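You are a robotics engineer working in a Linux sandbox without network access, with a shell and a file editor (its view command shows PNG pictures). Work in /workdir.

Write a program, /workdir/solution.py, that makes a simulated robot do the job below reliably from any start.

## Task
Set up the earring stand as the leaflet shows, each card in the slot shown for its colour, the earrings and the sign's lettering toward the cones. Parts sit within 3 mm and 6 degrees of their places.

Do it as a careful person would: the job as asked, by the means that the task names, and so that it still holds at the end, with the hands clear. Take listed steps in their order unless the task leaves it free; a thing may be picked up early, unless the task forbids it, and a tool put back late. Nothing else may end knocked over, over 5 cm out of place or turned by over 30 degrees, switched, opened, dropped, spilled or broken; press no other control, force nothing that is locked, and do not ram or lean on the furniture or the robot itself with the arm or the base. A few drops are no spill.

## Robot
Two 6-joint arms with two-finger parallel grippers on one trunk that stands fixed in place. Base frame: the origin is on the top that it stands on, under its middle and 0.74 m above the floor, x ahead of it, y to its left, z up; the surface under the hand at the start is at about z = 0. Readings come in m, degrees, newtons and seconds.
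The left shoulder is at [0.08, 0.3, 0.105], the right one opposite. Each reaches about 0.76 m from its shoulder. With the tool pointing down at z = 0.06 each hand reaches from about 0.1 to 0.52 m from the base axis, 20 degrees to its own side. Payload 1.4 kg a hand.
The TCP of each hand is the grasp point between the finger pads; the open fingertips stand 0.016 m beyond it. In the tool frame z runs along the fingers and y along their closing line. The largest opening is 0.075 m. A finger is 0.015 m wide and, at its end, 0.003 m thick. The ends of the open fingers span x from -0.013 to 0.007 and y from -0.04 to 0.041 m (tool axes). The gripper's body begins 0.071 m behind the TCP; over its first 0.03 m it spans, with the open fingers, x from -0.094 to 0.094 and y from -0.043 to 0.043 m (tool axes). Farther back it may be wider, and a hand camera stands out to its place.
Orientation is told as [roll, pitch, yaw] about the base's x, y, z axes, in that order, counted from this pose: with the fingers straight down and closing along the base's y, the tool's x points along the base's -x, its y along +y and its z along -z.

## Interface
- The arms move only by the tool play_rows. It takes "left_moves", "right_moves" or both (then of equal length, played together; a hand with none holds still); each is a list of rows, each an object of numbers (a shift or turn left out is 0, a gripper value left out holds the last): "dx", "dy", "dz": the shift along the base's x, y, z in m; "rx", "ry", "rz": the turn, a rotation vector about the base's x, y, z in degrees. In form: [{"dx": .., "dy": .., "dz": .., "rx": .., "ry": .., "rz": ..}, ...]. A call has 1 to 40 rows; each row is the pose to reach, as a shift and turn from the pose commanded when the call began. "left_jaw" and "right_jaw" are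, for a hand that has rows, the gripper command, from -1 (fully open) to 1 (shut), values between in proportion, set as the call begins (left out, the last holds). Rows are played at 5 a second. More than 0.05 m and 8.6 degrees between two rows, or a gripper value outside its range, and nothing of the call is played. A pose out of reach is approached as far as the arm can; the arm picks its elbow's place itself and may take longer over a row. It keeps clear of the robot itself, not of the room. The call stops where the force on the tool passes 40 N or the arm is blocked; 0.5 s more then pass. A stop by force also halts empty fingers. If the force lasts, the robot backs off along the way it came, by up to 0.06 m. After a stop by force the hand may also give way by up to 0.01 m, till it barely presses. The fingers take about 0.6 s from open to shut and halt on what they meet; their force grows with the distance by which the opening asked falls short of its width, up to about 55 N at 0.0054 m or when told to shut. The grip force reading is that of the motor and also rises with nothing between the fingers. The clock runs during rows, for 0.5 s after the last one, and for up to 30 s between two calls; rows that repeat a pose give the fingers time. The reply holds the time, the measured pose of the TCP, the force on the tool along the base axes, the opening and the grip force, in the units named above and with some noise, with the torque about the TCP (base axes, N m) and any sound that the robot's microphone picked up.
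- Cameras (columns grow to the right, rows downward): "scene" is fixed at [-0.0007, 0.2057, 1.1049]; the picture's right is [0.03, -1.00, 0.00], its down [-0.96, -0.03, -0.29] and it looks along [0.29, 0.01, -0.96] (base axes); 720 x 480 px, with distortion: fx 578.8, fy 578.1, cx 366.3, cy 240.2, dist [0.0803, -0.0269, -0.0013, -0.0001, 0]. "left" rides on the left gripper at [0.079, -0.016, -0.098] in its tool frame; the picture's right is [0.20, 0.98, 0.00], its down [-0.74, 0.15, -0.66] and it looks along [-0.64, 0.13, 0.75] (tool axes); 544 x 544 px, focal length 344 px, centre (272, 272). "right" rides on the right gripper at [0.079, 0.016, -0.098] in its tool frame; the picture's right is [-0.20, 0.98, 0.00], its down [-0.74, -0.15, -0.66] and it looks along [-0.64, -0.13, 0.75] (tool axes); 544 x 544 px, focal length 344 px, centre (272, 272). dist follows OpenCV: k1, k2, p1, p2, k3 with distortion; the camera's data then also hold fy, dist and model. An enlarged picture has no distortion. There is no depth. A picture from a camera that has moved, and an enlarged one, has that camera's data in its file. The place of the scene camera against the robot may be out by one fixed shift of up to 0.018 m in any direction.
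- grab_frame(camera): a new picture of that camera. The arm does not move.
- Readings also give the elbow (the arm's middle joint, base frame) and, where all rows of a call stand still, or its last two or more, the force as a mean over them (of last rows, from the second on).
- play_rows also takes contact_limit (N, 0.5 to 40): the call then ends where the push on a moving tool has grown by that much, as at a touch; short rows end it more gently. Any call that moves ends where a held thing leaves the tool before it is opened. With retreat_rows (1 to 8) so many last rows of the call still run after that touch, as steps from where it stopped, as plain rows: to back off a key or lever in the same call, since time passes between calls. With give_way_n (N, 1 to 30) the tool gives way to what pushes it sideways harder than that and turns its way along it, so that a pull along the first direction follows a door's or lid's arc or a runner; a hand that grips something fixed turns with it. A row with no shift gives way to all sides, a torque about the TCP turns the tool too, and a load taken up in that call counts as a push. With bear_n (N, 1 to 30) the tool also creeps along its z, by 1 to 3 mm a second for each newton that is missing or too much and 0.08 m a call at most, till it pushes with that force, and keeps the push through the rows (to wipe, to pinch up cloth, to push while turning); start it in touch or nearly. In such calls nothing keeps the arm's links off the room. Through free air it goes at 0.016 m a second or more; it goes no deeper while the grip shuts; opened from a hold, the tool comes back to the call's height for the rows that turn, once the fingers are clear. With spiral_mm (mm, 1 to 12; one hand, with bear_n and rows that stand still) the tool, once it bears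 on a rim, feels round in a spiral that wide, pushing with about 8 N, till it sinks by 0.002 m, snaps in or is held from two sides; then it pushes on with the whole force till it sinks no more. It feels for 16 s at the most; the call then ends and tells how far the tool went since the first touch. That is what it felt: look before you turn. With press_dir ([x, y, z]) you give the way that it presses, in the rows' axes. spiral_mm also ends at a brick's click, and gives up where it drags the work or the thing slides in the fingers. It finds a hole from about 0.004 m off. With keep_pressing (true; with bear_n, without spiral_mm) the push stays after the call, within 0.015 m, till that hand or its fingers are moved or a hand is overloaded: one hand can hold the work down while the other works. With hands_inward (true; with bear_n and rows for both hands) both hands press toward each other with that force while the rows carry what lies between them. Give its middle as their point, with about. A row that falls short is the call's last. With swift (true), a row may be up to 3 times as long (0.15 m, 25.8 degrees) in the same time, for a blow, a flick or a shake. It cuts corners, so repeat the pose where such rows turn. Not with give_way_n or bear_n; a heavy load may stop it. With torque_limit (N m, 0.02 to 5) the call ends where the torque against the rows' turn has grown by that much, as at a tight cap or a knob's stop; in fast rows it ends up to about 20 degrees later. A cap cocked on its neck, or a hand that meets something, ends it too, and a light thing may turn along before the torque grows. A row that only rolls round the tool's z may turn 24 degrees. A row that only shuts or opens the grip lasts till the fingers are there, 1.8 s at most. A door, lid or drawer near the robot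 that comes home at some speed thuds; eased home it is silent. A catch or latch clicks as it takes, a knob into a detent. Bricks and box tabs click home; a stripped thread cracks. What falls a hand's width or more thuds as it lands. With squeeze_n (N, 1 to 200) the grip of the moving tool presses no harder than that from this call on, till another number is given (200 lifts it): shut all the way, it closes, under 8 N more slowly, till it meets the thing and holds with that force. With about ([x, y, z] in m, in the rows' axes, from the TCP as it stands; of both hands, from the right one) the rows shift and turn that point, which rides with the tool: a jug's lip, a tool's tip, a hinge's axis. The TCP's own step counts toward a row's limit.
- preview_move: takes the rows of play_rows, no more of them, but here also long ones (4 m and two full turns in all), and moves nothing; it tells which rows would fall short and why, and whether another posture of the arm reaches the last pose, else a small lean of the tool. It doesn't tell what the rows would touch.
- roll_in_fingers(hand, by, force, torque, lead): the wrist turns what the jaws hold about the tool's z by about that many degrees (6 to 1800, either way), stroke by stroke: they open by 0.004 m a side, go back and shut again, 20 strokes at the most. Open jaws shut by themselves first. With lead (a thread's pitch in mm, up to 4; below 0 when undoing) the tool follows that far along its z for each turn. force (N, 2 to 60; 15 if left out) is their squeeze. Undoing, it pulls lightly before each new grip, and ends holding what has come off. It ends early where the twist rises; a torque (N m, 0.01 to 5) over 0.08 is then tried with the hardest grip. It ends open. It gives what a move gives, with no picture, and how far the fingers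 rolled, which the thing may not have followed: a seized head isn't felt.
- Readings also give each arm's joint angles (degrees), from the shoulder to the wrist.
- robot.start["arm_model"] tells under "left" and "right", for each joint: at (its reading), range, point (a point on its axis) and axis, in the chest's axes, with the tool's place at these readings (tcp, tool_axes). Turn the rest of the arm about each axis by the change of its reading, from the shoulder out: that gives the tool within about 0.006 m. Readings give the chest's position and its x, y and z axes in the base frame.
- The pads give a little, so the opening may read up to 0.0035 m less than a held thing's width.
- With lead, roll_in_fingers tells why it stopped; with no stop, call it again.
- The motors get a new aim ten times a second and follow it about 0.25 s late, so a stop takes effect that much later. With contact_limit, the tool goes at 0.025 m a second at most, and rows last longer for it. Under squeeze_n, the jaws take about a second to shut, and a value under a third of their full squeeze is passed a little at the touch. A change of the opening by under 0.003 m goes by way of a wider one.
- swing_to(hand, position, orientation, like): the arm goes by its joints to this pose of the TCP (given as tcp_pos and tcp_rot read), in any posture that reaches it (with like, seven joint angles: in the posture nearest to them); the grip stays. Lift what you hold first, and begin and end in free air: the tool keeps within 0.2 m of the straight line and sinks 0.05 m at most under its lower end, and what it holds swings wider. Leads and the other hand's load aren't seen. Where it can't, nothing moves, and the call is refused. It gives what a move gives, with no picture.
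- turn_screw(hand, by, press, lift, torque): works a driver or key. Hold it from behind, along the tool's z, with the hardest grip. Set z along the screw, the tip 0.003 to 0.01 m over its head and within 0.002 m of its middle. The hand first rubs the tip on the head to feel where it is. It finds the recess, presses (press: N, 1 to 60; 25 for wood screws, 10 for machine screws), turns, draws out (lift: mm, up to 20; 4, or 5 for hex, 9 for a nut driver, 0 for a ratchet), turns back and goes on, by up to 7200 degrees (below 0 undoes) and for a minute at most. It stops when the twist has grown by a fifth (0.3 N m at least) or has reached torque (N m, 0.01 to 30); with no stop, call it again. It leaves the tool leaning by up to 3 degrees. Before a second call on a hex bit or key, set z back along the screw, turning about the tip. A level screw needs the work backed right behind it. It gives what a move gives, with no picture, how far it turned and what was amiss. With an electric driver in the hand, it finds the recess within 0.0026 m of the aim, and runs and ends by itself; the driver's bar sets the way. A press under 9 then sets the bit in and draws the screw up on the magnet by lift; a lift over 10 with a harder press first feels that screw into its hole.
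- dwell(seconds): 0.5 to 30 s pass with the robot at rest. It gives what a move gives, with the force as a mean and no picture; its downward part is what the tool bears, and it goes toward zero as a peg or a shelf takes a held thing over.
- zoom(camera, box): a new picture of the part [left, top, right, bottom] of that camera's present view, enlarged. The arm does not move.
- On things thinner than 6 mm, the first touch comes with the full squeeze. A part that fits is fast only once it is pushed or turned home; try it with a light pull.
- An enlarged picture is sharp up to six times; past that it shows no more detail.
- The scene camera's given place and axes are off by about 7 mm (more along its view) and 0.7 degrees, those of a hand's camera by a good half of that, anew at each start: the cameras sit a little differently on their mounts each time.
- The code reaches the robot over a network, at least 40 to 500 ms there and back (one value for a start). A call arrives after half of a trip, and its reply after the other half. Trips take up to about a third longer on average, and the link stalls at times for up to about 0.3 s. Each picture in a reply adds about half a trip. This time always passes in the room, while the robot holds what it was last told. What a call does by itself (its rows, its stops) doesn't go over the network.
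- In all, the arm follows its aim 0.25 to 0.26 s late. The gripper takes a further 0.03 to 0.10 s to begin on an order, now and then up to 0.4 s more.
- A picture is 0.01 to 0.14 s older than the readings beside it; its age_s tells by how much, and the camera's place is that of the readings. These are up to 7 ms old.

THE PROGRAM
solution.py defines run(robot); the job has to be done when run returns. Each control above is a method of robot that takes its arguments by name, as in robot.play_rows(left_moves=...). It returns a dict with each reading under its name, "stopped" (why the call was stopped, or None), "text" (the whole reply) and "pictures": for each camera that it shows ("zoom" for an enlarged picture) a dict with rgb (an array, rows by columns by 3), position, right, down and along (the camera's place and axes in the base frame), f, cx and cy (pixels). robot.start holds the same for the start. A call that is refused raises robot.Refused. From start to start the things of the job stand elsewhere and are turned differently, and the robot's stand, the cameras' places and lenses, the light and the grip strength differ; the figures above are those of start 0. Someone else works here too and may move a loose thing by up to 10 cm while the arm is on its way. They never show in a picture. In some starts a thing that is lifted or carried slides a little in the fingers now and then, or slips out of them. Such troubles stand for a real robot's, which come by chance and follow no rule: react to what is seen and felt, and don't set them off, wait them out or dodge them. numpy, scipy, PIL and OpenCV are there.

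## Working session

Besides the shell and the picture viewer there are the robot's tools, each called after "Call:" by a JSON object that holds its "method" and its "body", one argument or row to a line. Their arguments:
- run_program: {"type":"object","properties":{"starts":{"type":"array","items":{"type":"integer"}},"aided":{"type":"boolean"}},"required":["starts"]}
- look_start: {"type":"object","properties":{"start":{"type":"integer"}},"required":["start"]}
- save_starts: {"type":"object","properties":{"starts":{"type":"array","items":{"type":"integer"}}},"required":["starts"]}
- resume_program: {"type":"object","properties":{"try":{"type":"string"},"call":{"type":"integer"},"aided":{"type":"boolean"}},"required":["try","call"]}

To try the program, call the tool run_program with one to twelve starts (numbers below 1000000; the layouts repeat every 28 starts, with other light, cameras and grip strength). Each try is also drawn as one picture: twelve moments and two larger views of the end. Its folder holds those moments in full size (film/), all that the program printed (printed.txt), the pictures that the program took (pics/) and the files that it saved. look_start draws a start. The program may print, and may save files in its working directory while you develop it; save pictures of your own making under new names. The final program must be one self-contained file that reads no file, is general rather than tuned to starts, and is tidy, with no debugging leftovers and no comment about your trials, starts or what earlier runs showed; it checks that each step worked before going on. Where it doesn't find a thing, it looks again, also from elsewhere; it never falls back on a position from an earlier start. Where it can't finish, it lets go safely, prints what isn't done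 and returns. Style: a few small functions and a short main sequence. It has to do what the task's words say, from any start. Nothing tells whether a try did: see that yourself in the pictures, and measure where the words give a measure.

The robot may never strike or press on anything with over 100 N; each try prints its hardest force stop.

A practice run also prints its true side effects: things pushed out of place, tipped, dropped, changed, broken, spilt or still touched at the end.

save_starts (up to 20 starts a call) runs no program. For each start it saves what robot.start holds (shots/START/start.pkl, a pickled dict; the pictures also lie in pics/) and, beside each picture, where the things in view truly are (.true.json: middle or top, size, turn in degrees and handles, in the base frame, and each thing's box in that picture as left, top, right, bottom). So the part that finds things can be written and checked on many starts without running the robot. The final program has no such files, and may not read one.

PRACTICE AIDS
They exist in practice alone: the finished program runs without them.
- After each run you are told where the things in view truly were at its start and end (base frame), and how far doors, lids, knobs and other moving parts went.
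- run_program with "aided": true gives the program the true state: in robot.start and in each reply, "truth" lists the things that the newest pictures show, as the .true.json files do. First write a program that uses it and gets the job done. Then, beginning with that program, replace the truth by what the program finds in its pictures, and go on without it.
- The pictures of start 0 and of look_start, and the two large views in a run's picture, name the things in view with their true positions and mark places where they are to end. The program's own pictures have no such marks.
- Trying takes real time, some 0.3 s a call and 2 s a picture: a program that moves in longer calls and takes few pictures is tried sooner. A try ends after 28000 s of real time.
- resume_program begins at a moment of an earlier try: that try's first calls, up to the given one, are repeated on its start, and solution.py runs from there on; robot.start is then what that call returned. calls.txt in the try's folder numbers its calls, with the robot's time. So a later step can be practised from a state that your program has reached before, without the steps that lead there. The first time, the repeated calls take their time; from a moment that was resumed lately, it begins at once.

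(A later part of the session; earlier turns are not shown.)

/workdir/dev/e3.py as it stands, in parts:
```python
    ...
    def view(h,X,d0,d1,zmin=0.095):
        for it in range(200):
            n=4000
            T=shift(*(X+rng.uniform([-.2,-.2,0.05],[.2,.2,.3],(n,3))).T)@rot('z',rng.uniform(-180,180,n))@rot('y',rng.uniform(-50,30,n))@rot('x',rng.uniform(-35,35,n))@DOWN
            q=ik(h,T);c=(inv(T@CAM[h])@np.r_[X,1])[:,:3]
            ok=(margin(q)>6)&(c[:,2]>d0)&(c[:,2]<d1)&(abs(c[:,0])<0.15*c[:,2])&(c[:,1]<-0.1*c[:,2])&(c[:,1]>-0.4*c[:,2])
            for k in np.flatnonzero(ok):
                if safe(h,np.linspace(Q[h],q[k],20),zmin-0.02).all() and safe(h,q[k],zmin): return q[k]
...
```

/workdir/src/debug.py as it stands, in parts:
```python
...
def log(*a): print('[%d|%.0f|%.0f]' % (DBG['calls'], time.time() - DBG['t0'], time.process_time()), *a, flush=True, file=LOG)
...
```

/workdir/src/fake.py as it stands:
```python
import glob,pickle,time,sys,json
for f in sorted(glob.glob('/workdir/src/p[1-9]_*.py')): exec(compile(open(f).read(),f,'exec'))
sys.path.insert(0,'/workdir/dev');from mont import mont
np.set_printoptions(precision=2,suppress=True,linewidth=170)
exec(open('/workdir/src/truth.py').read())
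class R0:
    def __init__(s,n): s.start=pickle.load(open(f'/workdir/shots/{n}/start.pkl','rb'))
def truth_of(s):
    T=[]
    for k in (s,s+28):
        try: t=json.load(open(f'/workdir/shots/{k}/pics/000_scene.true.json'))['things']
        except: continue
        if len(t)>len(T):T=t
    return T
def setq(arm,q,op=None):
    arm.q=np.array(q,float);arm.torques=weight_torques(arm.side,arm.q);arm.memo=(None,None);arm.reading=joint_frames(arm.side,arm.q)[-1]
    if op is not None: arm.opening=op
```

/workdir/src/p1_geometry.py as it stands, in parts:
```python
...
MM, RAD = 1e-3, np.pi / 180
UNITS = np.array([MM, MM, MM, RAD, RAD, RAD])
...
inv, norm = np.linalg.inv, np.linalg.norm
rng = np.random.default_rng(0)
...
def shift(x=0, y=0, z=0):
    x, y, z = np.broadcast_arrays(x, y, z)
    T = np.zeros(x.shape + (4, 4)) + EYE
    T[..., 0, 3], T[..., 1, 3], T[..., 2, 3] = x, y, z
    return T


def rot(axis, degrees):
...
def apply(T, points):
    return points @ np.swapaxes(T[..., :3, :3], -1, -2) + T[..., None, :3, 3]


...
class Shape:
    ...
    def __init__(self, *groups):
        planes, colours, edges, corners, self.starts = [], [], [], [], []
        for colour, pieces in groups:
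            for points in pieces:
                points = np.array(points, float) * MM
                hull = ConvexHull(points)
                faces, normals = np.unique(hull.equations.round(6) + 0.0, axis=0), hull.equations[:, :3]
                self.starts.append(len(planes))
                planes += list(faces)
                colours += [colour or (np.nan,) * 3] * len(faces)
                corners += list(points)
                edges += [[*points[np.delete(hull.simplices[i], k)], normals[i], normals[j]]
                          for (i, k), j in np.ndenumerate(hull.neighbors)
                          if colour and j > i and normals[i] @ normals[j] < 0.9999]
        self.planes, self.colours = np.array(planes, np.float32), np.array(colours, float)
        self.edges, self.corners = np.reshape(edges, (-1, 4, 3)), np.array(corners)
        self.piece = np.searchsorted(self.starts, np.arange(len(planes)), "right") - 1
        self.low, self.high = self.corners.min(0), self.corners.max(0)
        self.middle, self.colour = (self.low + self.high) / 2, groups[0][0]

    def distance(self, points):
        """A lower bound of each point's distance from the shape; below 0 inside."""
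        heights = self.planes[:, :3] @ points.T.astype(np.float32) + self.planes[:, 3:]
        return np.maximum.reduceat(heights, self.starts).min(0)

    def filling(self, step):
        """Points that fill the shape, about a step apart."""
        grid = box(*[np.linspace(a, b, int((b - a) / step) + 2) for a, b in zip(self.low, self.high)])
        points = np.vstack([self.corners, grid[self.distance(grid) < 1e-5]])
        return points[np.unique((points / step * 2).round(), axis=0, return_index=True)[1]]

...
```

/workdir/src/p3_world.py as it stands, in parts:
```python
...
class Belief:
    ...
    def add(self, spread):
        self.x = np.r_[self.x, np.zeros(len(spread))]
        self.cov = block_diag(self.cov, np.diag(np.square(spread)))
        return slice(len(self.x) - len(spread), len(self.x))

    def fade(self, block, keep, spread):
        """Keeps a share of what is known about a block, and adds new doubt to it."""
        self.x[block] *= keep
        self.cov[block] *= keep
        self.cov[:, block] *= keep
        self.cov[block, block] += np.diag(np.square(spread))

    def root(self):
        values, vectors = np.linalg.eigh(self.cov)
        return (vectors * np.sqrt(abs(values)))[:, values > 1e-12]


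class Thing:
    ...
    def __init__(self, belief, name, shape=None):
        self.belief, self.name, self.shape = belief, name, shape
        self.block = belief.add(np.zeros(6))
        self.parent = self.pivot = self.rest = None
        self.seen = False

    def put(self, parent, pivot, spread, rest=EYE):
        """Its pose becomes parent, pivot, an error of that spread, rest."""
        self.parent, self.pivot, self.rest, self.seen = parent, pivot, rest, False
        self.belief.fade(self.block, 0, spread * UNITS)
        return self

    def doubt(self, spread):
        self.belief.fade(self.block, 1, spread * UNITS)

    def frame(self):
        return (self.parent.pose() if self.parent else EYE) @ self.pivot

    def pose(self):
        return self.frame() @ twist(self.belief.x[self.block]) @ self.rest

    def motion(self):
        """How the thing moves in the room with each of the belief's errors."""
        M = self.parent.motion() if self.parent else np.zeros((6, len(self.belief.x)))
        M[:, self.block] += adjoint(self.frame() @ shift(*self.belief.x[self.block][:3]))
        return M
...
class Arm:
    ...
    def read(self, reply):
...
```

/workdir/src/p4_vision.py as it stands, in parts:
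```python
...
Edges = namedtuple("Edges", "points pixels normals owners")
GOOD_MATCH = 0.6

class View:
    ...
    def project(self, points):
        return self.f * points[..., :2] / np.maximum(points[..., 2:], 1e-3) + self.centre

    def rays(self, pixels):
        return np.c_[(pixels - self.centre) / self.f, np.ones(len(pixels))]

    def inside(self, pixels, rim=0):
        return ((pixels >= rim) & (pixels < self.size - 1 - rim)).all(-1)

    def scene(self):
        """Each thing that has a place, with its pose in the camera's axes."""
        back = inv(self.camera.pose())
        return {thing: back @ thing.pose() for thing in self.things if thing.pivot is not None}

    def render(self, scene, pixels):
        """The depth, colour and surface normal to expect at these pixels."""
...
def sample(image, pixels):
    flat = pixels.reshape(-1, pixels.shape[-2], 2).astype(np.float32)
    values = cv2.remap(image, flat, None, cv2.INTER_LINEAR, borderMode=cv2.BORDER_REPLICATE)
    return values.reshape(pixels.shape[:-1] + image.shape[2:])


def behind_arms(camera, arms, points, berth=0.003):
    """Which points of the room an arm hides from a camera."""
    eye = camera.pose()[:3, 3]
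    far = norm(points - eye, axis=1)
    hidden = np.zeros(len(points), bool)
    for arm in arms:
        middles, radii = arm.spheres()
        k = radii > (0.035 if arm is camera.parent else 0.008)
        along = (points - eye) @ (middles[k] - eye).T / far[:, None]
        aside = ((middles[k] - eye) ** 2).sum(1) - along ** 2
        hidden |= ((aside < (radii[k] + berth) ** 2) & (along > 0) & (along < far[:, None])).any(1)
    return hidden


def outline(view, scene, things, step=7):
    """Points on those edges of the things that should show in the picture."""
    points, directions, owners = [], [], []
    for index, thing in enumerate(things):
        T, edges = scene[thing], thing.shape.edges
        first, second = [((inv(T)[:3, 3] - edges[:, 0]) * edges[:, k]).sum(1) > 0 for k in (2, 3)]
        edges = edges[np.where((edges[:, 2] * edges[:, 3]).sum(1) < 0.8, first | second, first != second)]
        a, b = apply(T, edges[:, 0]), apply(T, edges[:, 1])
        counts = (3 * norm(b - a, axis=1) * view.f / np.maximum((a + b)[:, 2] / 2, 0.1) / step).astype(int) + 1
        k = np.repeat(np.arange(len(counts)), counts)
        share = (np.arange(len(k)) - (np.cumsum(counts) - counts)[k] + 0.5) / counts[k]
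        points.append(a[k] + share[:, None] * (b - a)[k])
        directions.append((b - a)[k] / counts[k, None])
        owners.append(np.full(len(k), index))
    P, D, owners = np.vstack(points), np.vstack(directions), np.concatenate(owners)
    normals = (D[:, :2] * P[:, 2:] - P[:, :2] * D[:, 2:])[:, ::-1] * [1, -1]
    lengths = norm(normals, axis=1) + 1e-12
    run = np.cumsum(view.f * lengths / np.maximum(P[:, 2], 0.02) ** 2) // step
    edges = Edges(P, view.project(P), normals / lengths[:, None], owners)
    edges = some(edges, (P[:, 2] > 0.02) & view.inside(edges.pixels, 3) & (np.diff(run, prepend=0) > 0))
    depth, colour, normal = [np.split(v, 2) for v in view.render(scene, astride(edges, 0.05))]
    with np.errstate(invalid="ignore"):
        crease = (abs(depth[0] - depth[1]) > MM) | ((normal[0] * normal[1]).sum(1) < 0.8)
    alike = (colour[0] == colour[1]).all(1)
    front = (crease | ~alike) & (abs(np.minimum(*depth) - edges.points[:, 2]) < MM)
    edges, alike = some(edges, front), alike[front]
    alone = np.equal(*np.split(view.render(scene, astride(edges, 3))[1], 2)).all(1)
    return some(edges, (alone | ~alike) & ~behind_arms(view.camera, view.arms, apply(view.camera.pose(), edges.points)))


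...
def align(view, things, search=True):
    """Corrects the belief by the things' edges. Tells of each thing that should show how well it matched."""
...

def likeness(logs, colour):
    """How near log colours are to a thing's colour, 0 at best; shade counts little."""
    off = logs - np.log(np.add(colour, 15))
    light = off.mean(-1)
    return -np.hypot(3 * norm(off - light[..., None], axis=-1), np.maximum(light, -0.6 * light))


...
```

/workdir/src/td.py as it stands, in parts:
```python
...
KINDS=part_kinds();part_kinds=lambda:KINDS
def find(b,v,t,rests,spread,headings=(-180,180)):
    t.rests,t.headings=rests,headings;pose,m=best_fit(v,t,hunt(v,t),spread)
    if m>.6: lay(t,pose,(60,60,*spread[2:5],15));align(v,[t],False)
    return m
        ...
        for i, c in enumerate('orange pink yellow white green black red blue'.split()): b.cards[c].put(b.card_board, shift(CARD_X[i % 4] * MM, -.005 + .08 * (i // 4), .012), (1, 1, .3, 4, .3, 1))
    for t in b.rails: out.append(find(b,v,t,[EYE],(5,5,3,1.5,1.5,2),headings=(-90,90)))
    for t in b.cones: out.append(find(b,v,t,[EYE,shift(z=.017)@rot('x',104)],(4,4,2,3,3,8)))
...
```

View /workdir/v/a.png

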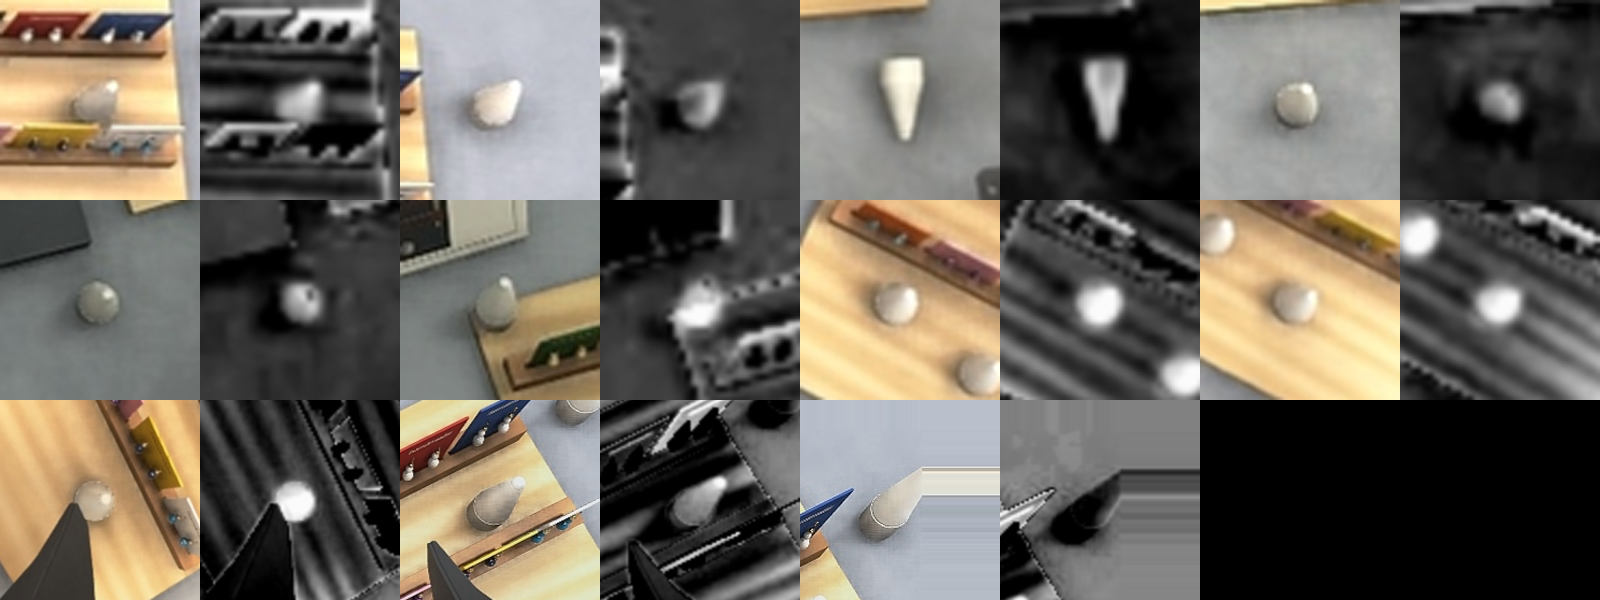

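```bash
cd /workdir/src; python - <<'E'
import re
# ---- world
s=open('p3_world.py').read()
s=s.replace('''        self.parent = self.pivot = self.rest = None
        self.seen = False
''','''        self.parent = self.pivot = self.rest = None
        self.eyes = []
''').replace('''self.parent, self.pivot, self.rest, self.seen = parent, pivot, rest, False''','''self.parent, self.pivot, self.rest, self.eyes = parent, pivot, rest, []''')
s=s.replace('''    def doubt(self, spread):
        self.belief.fade(self.block, 1, spread * UNITS)
''','''    def doubt(self, spread):
        self.belief.fade(self.block, 1, spread * UNITS)

    def found(self):
        return self.pivot is not None and (not isinstance(self.parent, Thing) or self.parent.found())

    def confirmed(self):
        """Whether it has been seen from two different places."""
        return self.found() and len(self.eyes) > 1 and np.ptp(self.eyes, axis=0).max() > 0.08

    def middle(self):
        return apply(self.pose(), self.shape.middle[None])[0]
''')
s=s.replace('''    def root(self):''','''    def saved(self):
        return self.x.copy(), self.cov.copy()

    def root(self):''')
open('p3_world.py','w').write(s)
# ---- vision
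s=open('p4_vision.py').read()
s=s.replace("for thing in self.things if thing.pivot is not None}","for thing in self.things if thing.found()}")
s=s.replace('''    def scene(self):''','''    def eye(self):
        return self.camera.pose()[:3, 3]

    def blocked(self, points, berth=0.0):
        return behind_arms(self.eye(), self.camera.parent, self.arms, points, berth)

    def scene(self):''')
s=s.replace('''def behind_arms(camera, arms, points, berth=0.003):
    """Which points of the room an arm hides from a camera."""
    eye = camera.pose()[:3, 3]
''','''def behind_arms(eye, own, arms, points, berth=0.0):
    """Which points of the room the arms hide from an eye that may ride on one of them."""
''').replace("arm is camera.parent","arm is own")
s=s.replace("~behind_arms(view.camera, view.arms, apply(view.camera.pose(), edges.points))","~view.blocked(apply(view.camera.pose(), edges.points), 0.003)")
a=s.index('def likeness(')
s=s[:a]+'''def tone(logs):
    """Log colours weighted so that hue counts much and shade little."""
    return logs @ (3 * np.eye(3) - 2.6 / 3)


def patches(view, colour):
    """For every other pixel, how far it differs from the expected toward this colour, and the place that it shows."""
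    seen = np.log(cv2.GaussianBlur(view.image, (0, 0), 0.8)[::2, ::2] + 15)
    pixels = np.indices(seen.shape[:2]).reshape(2, -1)[::-1].T * 2.0
    depth, expected, _ = view.render(view.scene(), pixels)
    places = apply(view.camera.pose(), view.rays(pixels) * depth.clip(0, 9)[:, None])
    near = in_reach(places) & ~np.isnan(expected[:, 0]) & ~view.blocked(places)
    share, seen, expected = np.zeros(len(pixels), np.float32), seen.reshape(-1, 3), np.log(expected + 15)
    for usual in np.unique(expected[near], axis=0):
        k, step = (expected == usual).all(1), tone(np.log(np.add(colour, 15)) - usual)
        change = tone(seen[k] - np.median(seen[k & near], axis=0))
        share[k] = change @ step / (step @ step + 0.05) * np.exp(-(norm(change - step, axis=1) / 0.8) ** 2)
    return share.clip(0, 1.5) * ~view.blocked(places), places


def in_reach(points):
    return (abs(points[..., :2] - [0.35, 0.1]) < [0.35, 0.75]).all(-1)


def rim(shape, berth):
    """Points on a shape's outer edges, the normals of their faces, and points that far inside and outside."""
    a, b, first, second = np.moveaxis(shape.edges, 1, 0)
    run = np.cumsum(norm(b - a, axis=1) * norm(first - second, axis=1).clip(0.6, None))
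    k = np.searchsorted(run, np.linspace(0, run[-1], 400, endpoint=False))
    points, normals = a[k] + (np.arange(400)[:, None] * 0.618 % 1) * (b - a)[k], np.array([first[k], second[k]])
    out = berth * normals.sum(0) / (1 + (normals[0] * normals[1]).sum(1, keepdims=True))
    k = np.flatnonzero((shape.distance(points + out / 9) > berth / 10) & (shape.distance(points + 2 * normals[0] * berth) > berth))
    k = k[::len(k) // 100 + 1]
    return points[k], normals[:, k], np.array([points - out, points + out])[:, k]


def hunt(view, thing, count=5):
    """Guesses at where the thing rests, from unexpected patches of its colour and shape in the picture."""
    shape, (share, places) = thing.shape, patches(view, thing.shape.colour)
    eye, back, sizes = view.eye(), inv(view.camera.pose()), shape.high - shape.low
    k = np.flatnonzero((share > 0.15) & (places[:, 2] < 0.04) & in_reach(places))
    if not len(k):
        return []
    k, ways = rng.choice(k, 20000, p=share[k] ** 2 / np.sum(share[k] ** 2)), rng.integers(len(thing.rests), size=20000)
    rests = np.array([rest.pose for rest in thing.rests]) @ shift(*shape.middle)
    heights = np.where(places[k, 2] < 0.004, 0, places[k, 2]) + rests[ways, 2, 3]
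    rests[:, :3, 3] = 0
    middles = places[k] + (eye - places[k]) * ((heights - places[k, 2]) / (eye[2] - places[k, 2]))[:, None]
    trials = np.c_[middles, rng.uniform(*thing.headings, len(k)), ways]
    image = np.pad(share.reshape((view.size[1] + 1) // 2, -1), 1)

    def centred(trials):
        return shift(*trials[:, :3].T) @ rot("z", trials[:, 3]) @ rests[trials[:, 4].astype(int)]

    for berth in np.median(sizes) * np.array([0.2, 0.15, 0.12, 0.1]) / (1 + np.median(sizes) / 0.3):
        points, normals, pairs = rim(shape, berth)
        poses = centred(trials)
        T = (back @ poses @ shift(*-shape.middle)).astype(np.float32)
        eyes = -np.einsum("nji,nj->ni", T[:, :3, :3], T[:, :3, 3])
        shows = np.not_equal(*[eyes @ normal.T > (points * normal).sum(1) for normal in normals])
        inner, outer = [sample(image, view.project(apply(T, side.astype(np.float32))) / 2 + 1) for side in pairs]
        scores = (shows * (np.tanh(4 * (inner - outer)) + 0.5 * inner.clip(0, 0.7))).sum(1) / (shows.sum(1) + 1)
        order, best, end = np.argsort(-scores), [], np.diag(sizes / 2)[[sizes.argmax()]]
        ends = apply(poses, end)[:, 0]
        while len(order) and len(best) < 5 * count:
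            best.append(order[0])
            order = order[(abs(apply(inv(poses[order[0]]), ends[order]) - end) / (sizes + 0.01)).max(1) > 0.25]
        guesses = [Guess(poses[i] @ shift(*-shape.middle), thing.rests[int(trials[i, 4])].spread, scores[i]) for i in best]
        trials = np.repeat(trials[best], 100, axis=0)
        noise = rng.normal(size=(len(trials), 4)) * rng.random((len(trials), 1)) * (np.arange(len(trials)) % 100 > 0)[:, None]
        trials[:, [0, 1, 3]] += noise[:, :3] * berth * [1.5, 1.5, 3 / sizes.max() / RAD]
        trials[:, :2] += centred(trials)[:, :2, sizes.argmax()] * noise[:, 3:] * sizes.max() / 8
    return [guess for guess in guesses if guess.score > 0.3 and not overlaps(view, thing, guess.pose)][:count]


def overlaps(view, thing, pose):
    """Whether the thing at that pose would run into another."""
    for other in view.things:
        if other.found() and other is not thing and other.shape.colour:
            T = inv(other.pose()) @ pose
            if min(other.shape.distance(apply(T, thing.shape.grid)).min(), thing.shape.distance(apply(inv(T), other.shape.grid)).min()) < -0.005:
                return True
    return False


def lay(thing, pose, spread):
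    """Puts a thing at a pose in the room, with doubt about its middle."""
    pivot = shift(*apply(pose, thing.shape.middle[None])[0])
    return thing.put(None, pivot, np.array(spread), inv(pivot) @ pose)


def shown(view, thing):
    """The share of a thing that is in the picture and not behind an arm."""
    points = apply(thing.pose(), thing.shape.grid)
    local = apply(inv(view.camera.pose()), points)
    return np.mean(view.inside(view.project(local)) & (local[:, 2] > 0.02) & ~view.blocked(points))


def best_fit(view, thing, guesses):
    """The guess that matches the picture best, refined and scored anew. The belief stays as it was."""
    belief, fits = thing.belief, [Guess(None, None, 0)]
    kept = (*belief.saved(), thing.parent, thing.pivot, thing.rest, thing.eyes)
    for pose, spread, score in guesses:
        belief.x, belief.cov = kept[0].copy(), 0 * kept[1]
        match = align(view, [lay(thing, pose, spread)]).get(thing, 0)
        fits.append(Guess(thing.pose(), spread, match * min(1, 0.4 + 0.7 * shown(view, thing)) * min(1, 0.6 + 0.5 * score)))
    belief.x, belief.cov, thing.parent, thing.pivot, thing.rest, thing.eyes = kept
    return max(fits, key=lambda fit: fit.score)


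def spot(view, thing, guesses=()):
    """Places a thing if it shows in the picture."""
    fit = best_fit(view, thing, [*guesses, *hunt(view, thing)])
    if fit.score > GOOD_MATCH:
        align(view, [lay(thing, fit.pose, (60, 60, *fit.spread[2:5], 15 * bool(fit.spread[5])))], search=False)
        thing.eyes = [view.eye()]
    return fit.score
'''
s=s.replace('GOOD_MATCH = ','Guess = namedtuple("Guess", "pose spread score", defaults=[1])\nGOOD_MATCH = ')
s=s.replace("change = tone(seen[k]","off = tone(seen[k]").replace("share[k] = change @ step / (step @ step + 0.05) * np.exp(-(norm(change - step","share[k] = off @ step / (step @ step + 0.05) * np.exp(-(norm(off - step")
open('p4_vision.py','w').write(s)
s=open('p1_geometry.py').read()
s=s.replace('''groups[0][0]
''','''groups[0][0]
        self.grid = self.filling(np.max(self.high - self.low) / 12)
''').replace("int((b - a) / step) + 2)","int((b - a) / step) + 3)")
open('p1_geometry.py','w').write(s)
s=open('td.py').read()
a=s.index('def find(');b=s.index('ims=[]')
s=s[:a]+'''def find(b,v,t,rests,spread,headings=(-180,180)):
    t.rests,t.headings=[Guess(r,spread) for r in rests],headings;return spot(v,t)
'''+s[b:]
s=s.replace('''    for t in b.rails: out''','''    for t in b.cards.values():
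        if t.found(): align(v,[t])
    for t in b.rails: out''')
open('td.py','w').write(s)
E
export OMP_NUM_THREADS=1; python td.py 014_start0 014_start1 014_start2 014_start9 014_start21 3 11 7 16
```

```text
014_start0 24s [65 80 99 79 99 79 49 49]
014_start1 25s [75 73 88 66 98 96 69  0]
014_start2 23s [84 72 98 95 90 62 49  0]
014_start9 25s [80 65 88 85 99 84 59 76]
014_start21 24s [80 81 95 99 99 74 41 61]
3 23s [74 77 94 75 99 96 79  0]
11 18s [65 48 31 26 86 66 46 40]
7 21s [74 77 78 64 99 98 88 62]
16 22s [93 82 69 59 99 88 63  6]
```

View /workdir/v/a.png

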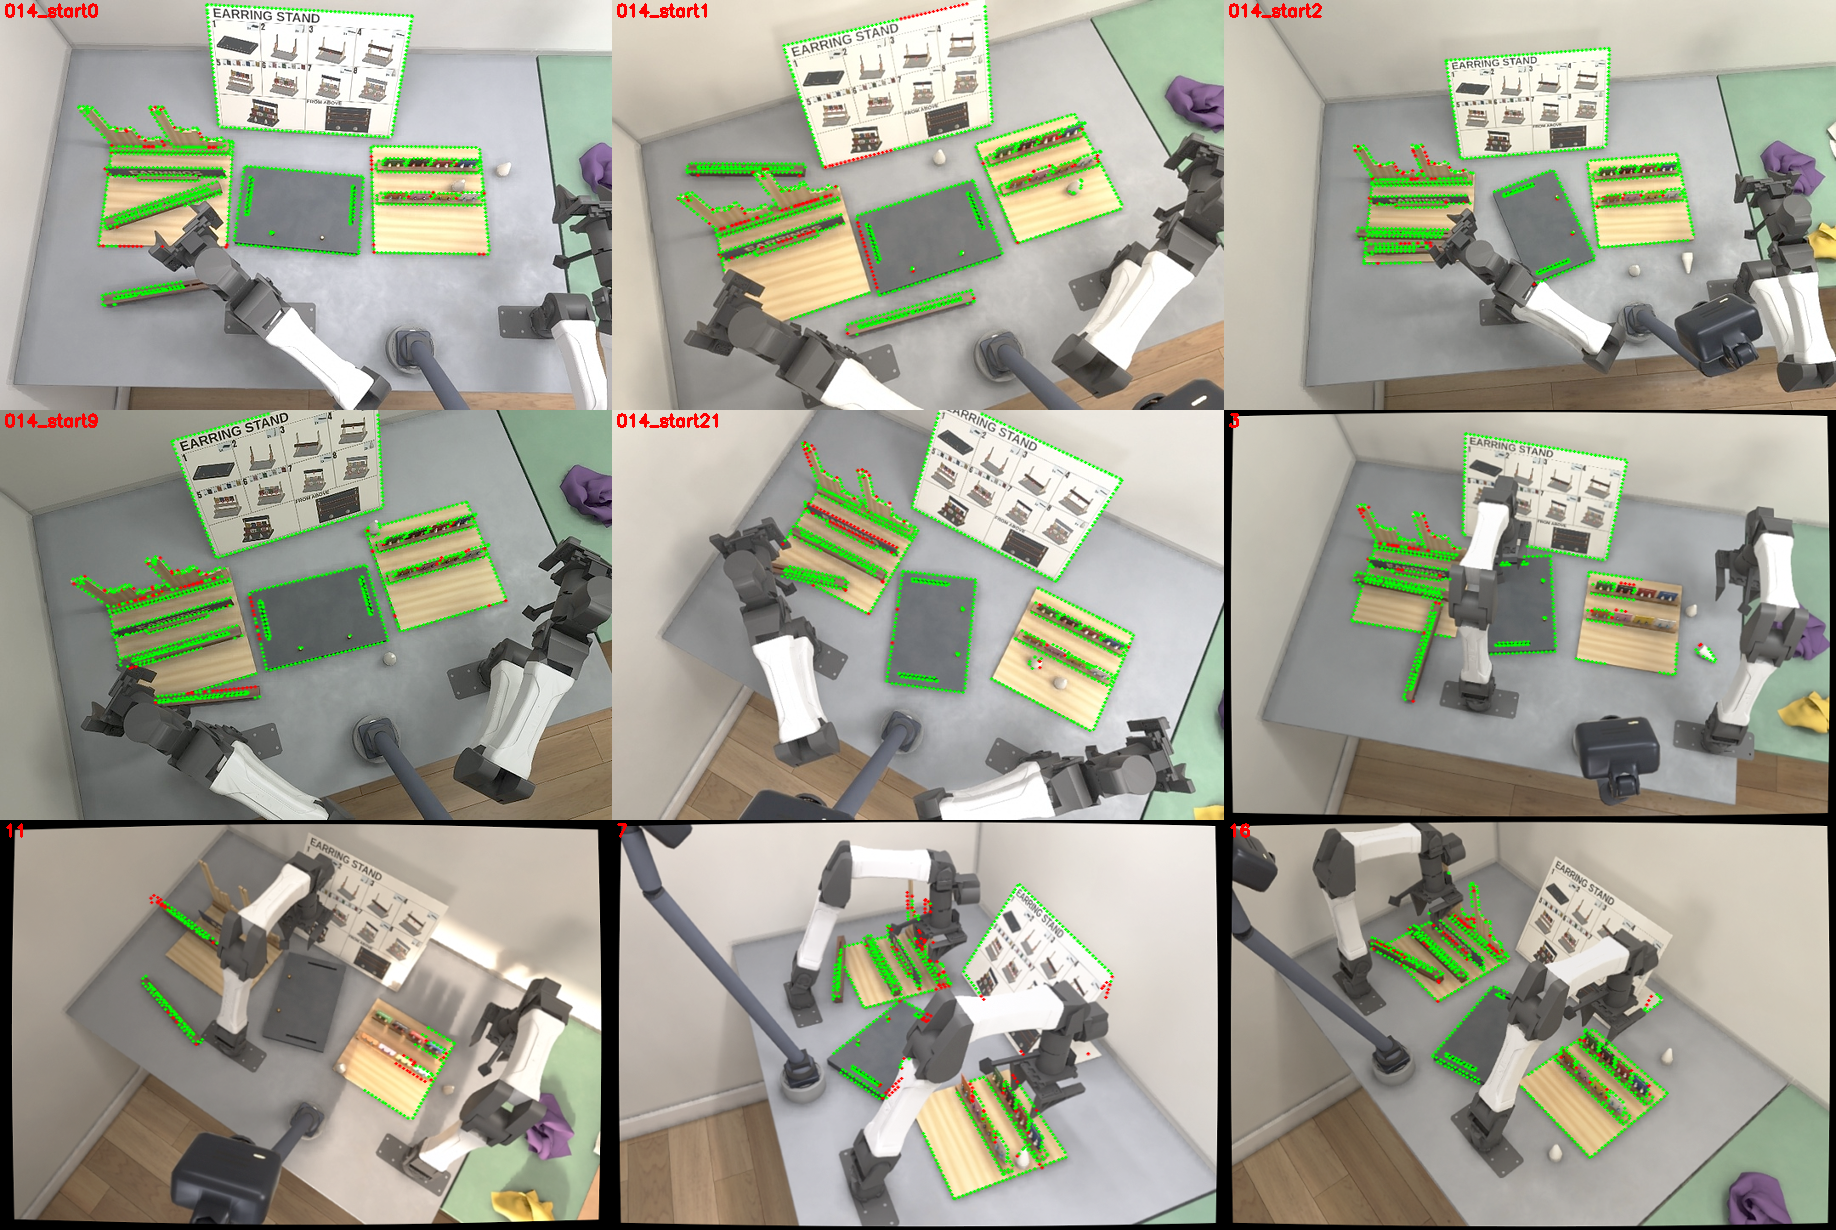

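```bash
cd /workdir; ls -la src; wc -l src/*.py
```

```text
total 180
drwxr-xr-x 2 agent agent  4096 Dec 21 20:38 .
drwxr-xr-x 9 agent agent  4096 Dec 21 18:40 ..
-rwxr-xr-x 1 agent agent   228 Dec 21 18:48 build.sh
-rw-r--r-- 1 agent agent  2677 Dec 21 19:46 debug.py
-rw-r--r-- 1 agent agent  3222 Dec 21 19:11 dims.py
-rw-r--r-- 1 agent agent   790 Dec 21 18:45 fake.py
-rw-r--r-- 1 agent agent    60 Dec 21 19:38 fr.py
-rw-r--r-- 1 agent agent   580 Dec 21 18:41 overlay.py
-rw-r--r-- 1 agent agent  6668 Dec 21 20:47 p1_geometry.py
-rw-r--r-- 1 agent agent  2494 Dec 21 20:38 p2_kit.py
-rw-r--r-- 1 agent agent 10924 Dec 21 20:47 p3_world.py
-rw-r--r-- 1 agent agent 18340 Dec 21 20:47 p4_vision.py
-rw-r--r-- 1 agent agent 15168 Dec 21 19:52 p5_plan.py
-rw-r--r-- 1 agent agent  4237 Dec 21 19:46 p6_bench.py
-rw-r--r-- 1 agent agent 13257 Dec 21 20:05 p7_act.py
-rw-r--r-- 1 agent agent  1092 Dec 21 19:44 seat.py
-rw-r--r-- 1 agent agent  1325 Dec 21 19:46 sim.py
-rw-r--r-- 1 agent agent  2378 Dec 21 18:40 t1.py
-rw-r--r-- 1 agent agent  2363 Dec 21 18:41 t2.py
-rw-r--r-- 1 agent agent  1179 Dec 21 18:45 t3.py
-rw-r--r-- 1 agent agent   864 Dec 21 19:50 t4.py
-rw-r--r-- 1 agent agent  2110 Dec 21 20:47 td.py
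-rw-r--r-- 1 agent agent  2832 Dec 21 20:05 truth.py
-rw-r--r-- 1 agent agent  2615 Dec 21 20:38 vb.py
-rw-r--r-- 1 agent agent     5 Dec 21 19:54 views.pkl
-rw-r--r-- 1 agent agent   614 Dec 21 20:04 vo.py
-rw-r--r-- 1 agent agent   843 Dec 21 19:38 vw.py
-rw-r--r-- 1 agent agent   758 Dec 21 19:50 why.py
-rw-r--r-- 1 agent agent  1001 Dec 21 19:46 x5.py
-rw-r--r-- 1 agent agent  2305 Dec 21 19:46 x6.py
-rw-r--r-- 1 agent agent   884 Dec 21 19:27 xcommon.py
    42 src/debug.py
    52 src/dims.py
    17 src/fake.py
     2 src/fr.py
     9 src/overlay.py
   162 src/p1_geometry.py
    35 src/p2_kit.py
   221 src/p3_world.py
   339 src/p4_vision.py
   285 src/p5_plan.py
    74 src/p6_bench.py
   290 src/p7_act.py
    15 src/seat.py
    20 src/sim.py
    34 src/t1.py
    36 src/t2.py
    16 src/t3.py
    19 src/t4.py
    28 src/td.py
    30 src/truth.py
    40 src/vb.py
     9 src/vo.py
    12 src/vw.py
    11 src/why.py
    19 src/x5.py
    28 src/x6.py
    16 src/xcommon.py
  1861 total
```

```bash
cd /workdir/src; cat build.sh; cat p1_*.py p2_*.py
```

```text
#!/bin/bash
# usage: build.sh [extra files...]  (no args = final)
cd /workdir/src; cat p[1-9]_*.py "$@" > /workdir/solution.py; python -c "import ast;ast.parse(open('/workdir/solution.py').read())" && wc -l /workdir/solution.py
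"""Sets up the earring stand.

A Kalman filter holds the poses of all things and the errors of the arms and cameras; it is fed by
matching the things' edges in pictures. Each part is found, picked up, passed to the other hand
where needed, felt into its seat and checked there.
Lengths are in m and angles in degrees, except that shapes and spreads are written in mm.
"""
from collections import namedtuple

import cv2
import numpy as np
from scipy.linalg import block_diag
from scipy.sparse.csgraph import dijkstra
from scipy.spatial import ConvexHull
from scipy.spatial.distance import cdist
from scipy.spatial.transform import Rotation

MM, RAD = 1e-3, np.pi / 180
UNITS = np.array([MM, MM, MM, RAD, RAD, RAD])
EYE = np.eye(4)
inv, norm = np.linalg.inv, np.linalg.norm
rng = np.random.default_rng(0)


class Trouble(Exception):
    """A step didn't go as planned."""


# ---------------------------------------------------------------- geometry

def shift(x=0, y=0, z=0):
    x, y, z = np.broadcast_arrays(x, y, z)
    T = np.zeros(x.shape + (4, 4)) + EYE
    T[..., 0, 3], T[..., 1, 3], T[..., 2, 3] = x, y, z
    return T


def rot(axis, degrees):
    angle = np.asarray(degrees, float) * RAD
    i, j = {"x": (1, 2), "y": (2, 0), "z": (0, 1)}[axis]
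    T = np.zeros(angle.shape + (4, 4)) + EYE
    T[..., i, i] = T[..., j, j] = np.cos(angle)
    T[..., j, i], T[..., i, j] = np.sin(angle), -np.sin(angle)
    return T


def twist(v):
    """The pose given by a shift and a rotation vector in radians."""
    T = shift(v[..., 0], v[..., 1], v[..., 2])
    T[..., :3, :3] = Rotation.from_rotvec(v[..., 3:]).as_matrix()
    return T


def change(A, B):
    """The shift and rotation vector, in the outer axes, that lead from pose A to pose B."""
    turn = Rotation.from_matrix(B[..., :3, :3] @ np.swapaxes(A[..., :3, :3], -1, -2))
    return np.concatenate([B[..., :3, 3] - A[..., :3, 3], turn.as_rotvec()], -1)


def changed(A, v):
    """Pose A after a change as above."""
    return shift(*A[:3, 3]) @ twist(v) @ shift(*-A[:3, 3]) @ A


def apply(T, points):
    return points @ np.swapaxes(T[..., :3, :3], -1, -2) + T[..., None, :3, 3]


def adjoint(T):
    """Carries a small motion from the axes of T to the outer axes."""
    R = T[:3, :3]
    return np.block([[R, np.cross(T[:3, 3], R.T).T], [0 * R, R]])


def box(xs, ys, zs):
    return np.array([(x, y, z) for x in xs for y in ys for z in zs], float)


def span(middle, width):
    return middle - width / 2, middle + width / 2


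def slot(x, y, length, width, top):
    """The dark mouth of a slot."""
    return box(span(x, length), span(y, width), (top - 0.1, top + 0.05))


def lathe(profile, x=0, y=0, sides=16):
    angles = np.arange(sides) * 2 * np.pi / sides
    return np.array([(x + r * np.cos(a), y + r * np.sin(a), z) for r, z in profile for a in angles])


def carve(block, *cuts):
    """The boxes that are left of a block when the cuts are taken out."""
    pieces = [np.array(block, float)]
    for cut in np.array(cuts, float):
        rest = []
        for piece in pieces:
            if (piece[:, 0] >= cut[:, 1]).any() or (piece[:, 1] <= cut[:, 0]).any():
                rest.append(piece)
                continue
            for axis in (2, 1, 0):
                for end in (0, 1):
                    if (cut[axis, end] - piece[axis, end]) * (1 - 2 * end) > 0:
                        rest.append(piece.copy())
                        rest[-1][axis, 1 - end] = piece[axis, end] = cut[axis, end]
        pieces = rest
    return [box(*piece) for piece in pieces]


class Shape:
    """A union of convex pieces, given as (colour, pieces); those without colour are only rough."""

    def __init__(self, *groups):
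        planes, colours, edges, corners, self.starts = [], [], [], [], []
        for colour, pieces in groups:
            for points in pieces:
                points = np.array(points, float) * MM
                hull = ConvexHull(points)
                faces, normals = np.unique(hull.equations.round(6) + 0.0, axis=0), hull.equations[:, :3]
                self.starts.append(len(planes))
                planes += list(faces)
                colours += [colour or (np.nan,) * 3] * len(faces)
                corners += list(points)
                edges += [[*points[np.delete(hull.simplices[i], k)], normals[i], normals[j]]
                          for (i, k), j in np.ndenumerate(hull.neighbors)
                          if colour and j > i and normals[i] @ normals[j] < 0.9999]
        self.planes, self.colours = np.array(planes, np.float32), np.array(colours, float)
        self.edges, self.corners = np.reshape(edges, (-1, 4, 3)), np.array(corners)
        self.piece = np.searchsorted(self.starts, np.arange(len(planes)), "right") - 1
        self.low, self.high = self.corners.min(0), self.corners.max(0)
        self.middle, self.colour = (self.low + self.high) / 2, groups[0][0]
        self.grid = self.filling(np.max(self.high - self.low) / 12)

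    def distance(self, points):
        """A lower bound of each point's distance from the shape; below 0 inside."""
        heights = self.planes[:, :3] @ points.T.astype(np.float32) + self.planes[:, 3:]
        return np.maximum.reduceat(heights, self.starts).min(0)

    def filling(self, step):
        """Points that fill the shape, about a step apart."""
        grid = box(*[np.linspace(a, b, int((b - a) / step) + 3) for a, b in zip(self.low, self.high)])
        points = np.vstack([self.corners, grid[self.distance(grid) < 1e-5]])
        return points[np.unique((points / step * 2).round(), axis=0, return_index=True)[1]]

    def cast(self, origin, rays):
        """How far each ray goes till it meets the shape, and the face that it meets."""
        depth, face = np.full(len(rays), np.inf), np.zeros(len(rays), int)
        with np.errstate(all="ignore"):
            a, b = (self.low - origin) / rays, (self.high - origin) / rays
            near = np.maximum(np.minimum(a, b).max(1), 0) <= np.maximum(a, b).min(1)
            if near.any():
                slope = self.planes[:, :3] @ rays[near].T.astype(np.float32) + np.float32(1e-12)
                hit = -(self.planes @ np.r_[origin, 1]).astype(np.float32)[:, None] / slope
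                front = np.where(slope < 0, hit, -np.inf)
                enter = np.maximum.reduceat(front, self.starts)
                leave = np.minimum.reduceat(np.where(slope > 0, hit, np.inf), self.starts)
                enter[(enter > leave) | (enter < 0)] = np.inf
                depth[near] = enter.min(0)
                face[near] = np.where(self.piece[:, None] == enter.argmin(0), front, -np.inf).argmax(0)
        return depth, face


# ---------------------------------------------------------------- the kit

SLATE, OAK, BEECH, WALNUT = (70, 75, 82), (215, 175, 115), (235, 195, 135), (125, 88, 72)
TEAK, NAVY, BRASS, CHALK = (175, 122, 82), (45, 50, 75), (200, 160, 50), (225, 222, 212)
GREY, BLACK, SHADE, PAPER = (145, 150, 160), (55, 55, 55), (18, 15, 13), (245, 242, 232)
CARD_COLOURS = {"yellow": (220, 190, 40), "blue": (40, 85, 165), "orange": (230, 115, 45), "black": (45, 45, 45),
                "red": (175, 45, 45), "white": (235, 232, 222), "green": (50, 125, 60), "pink": (235, 150, 190)}
ALL = (-999, 999)
CARD_X, SIDE_X, PEG_X = (-84, -28, 28, 84), (-120, 120), (-56, 56)
TOP, FOOT = 2.5, 2.7

PLINTH = Shape((SLATE, [box(span(0, 280), span(0, 184), (FOOT, 22))]),
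               (SHADE, [slot(x, 20, 7.4, 91.4, 22) for x in SIDE_X]),
               (BRASS, [lathe([(3, 22), (3, 36)], x, -66, 12) for x in PEG_X]))
SIDE = Shape((OAK, carve((span(0, 6), span(0, 122), (0, 185)),
                         (ALL, (-61, 35.3), (90, 185)), (ALL, (-61, -14.5), (40, 185)),
                         (ALL, span(10, 23.4), (82, 185)), (ALL, span(-38, 23.4), (32, 185)),
                         (ALL, span(48, 5.4), (165.5, 185))) + [box(span(0, 6), span(-2.5, 90), (-15, 0))]))
RAIL = Shape((WALNUT, carve((span(0, 270), span(0, 22), (0, 26)), *[(span(x, 7.4), ALL, (0, 7)) for x in SIDE_X])),
             (SHADE, [slot(x, 0, 51.4, 4.8, 26) for x in CARD_X]))
SIGN = Shape((NAVY, carve((span(0, 270), span(0, 4), (0, 48)), *[(span(x, 7.4), ALL, (0, 8)) for x in SIDE_X])))
CONE = Shape((CHALK, [lathe([(14, 0), (14, 15), (4, 54)], sides=20)]))
CARDS = {name: Shape((colour, [box(span(0, 48), span(0, 1.5), (0, 64))]),
                     (None, [np.vstack([box(span(x, 8), (-8, -0.75), (17, 34)), box(span(x, 2), (-3, -0.75), [46])])
                             for x in (-10, 10)]))
         for name, colour in CARD_COLOURS.items()}
PART_BOARD = Shape((BEECH, [box(span(0, 290), span(0, 260), (FOOT, 9))]),
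                   (TEAK, [box(span(0, 280), span(109, 28), (9, 27))]
                    + [box(span(0, 140), span(y, 9.5), (9, 21.5)) for y in (31.75, 46.25)]))
CARD_BOARD = Shape((BEECH, [box(span(0, 260), span(0, 260), (FOOT, 9))]),
                   (TEAK, [box(span(0, 241), span(y, 22), (9, 23)) for y in (-5, 75)]))
LEAFLET = Shape((PAPER, [[(x, y, z) for x in (-212, 212) for y, z in ((0, FOOT), (154, 256), (154, FOOT))]]))
TABLE = Shape((GREY, [box((-300, 1000), (-1200, 1200), (-30, TOP))]))
```

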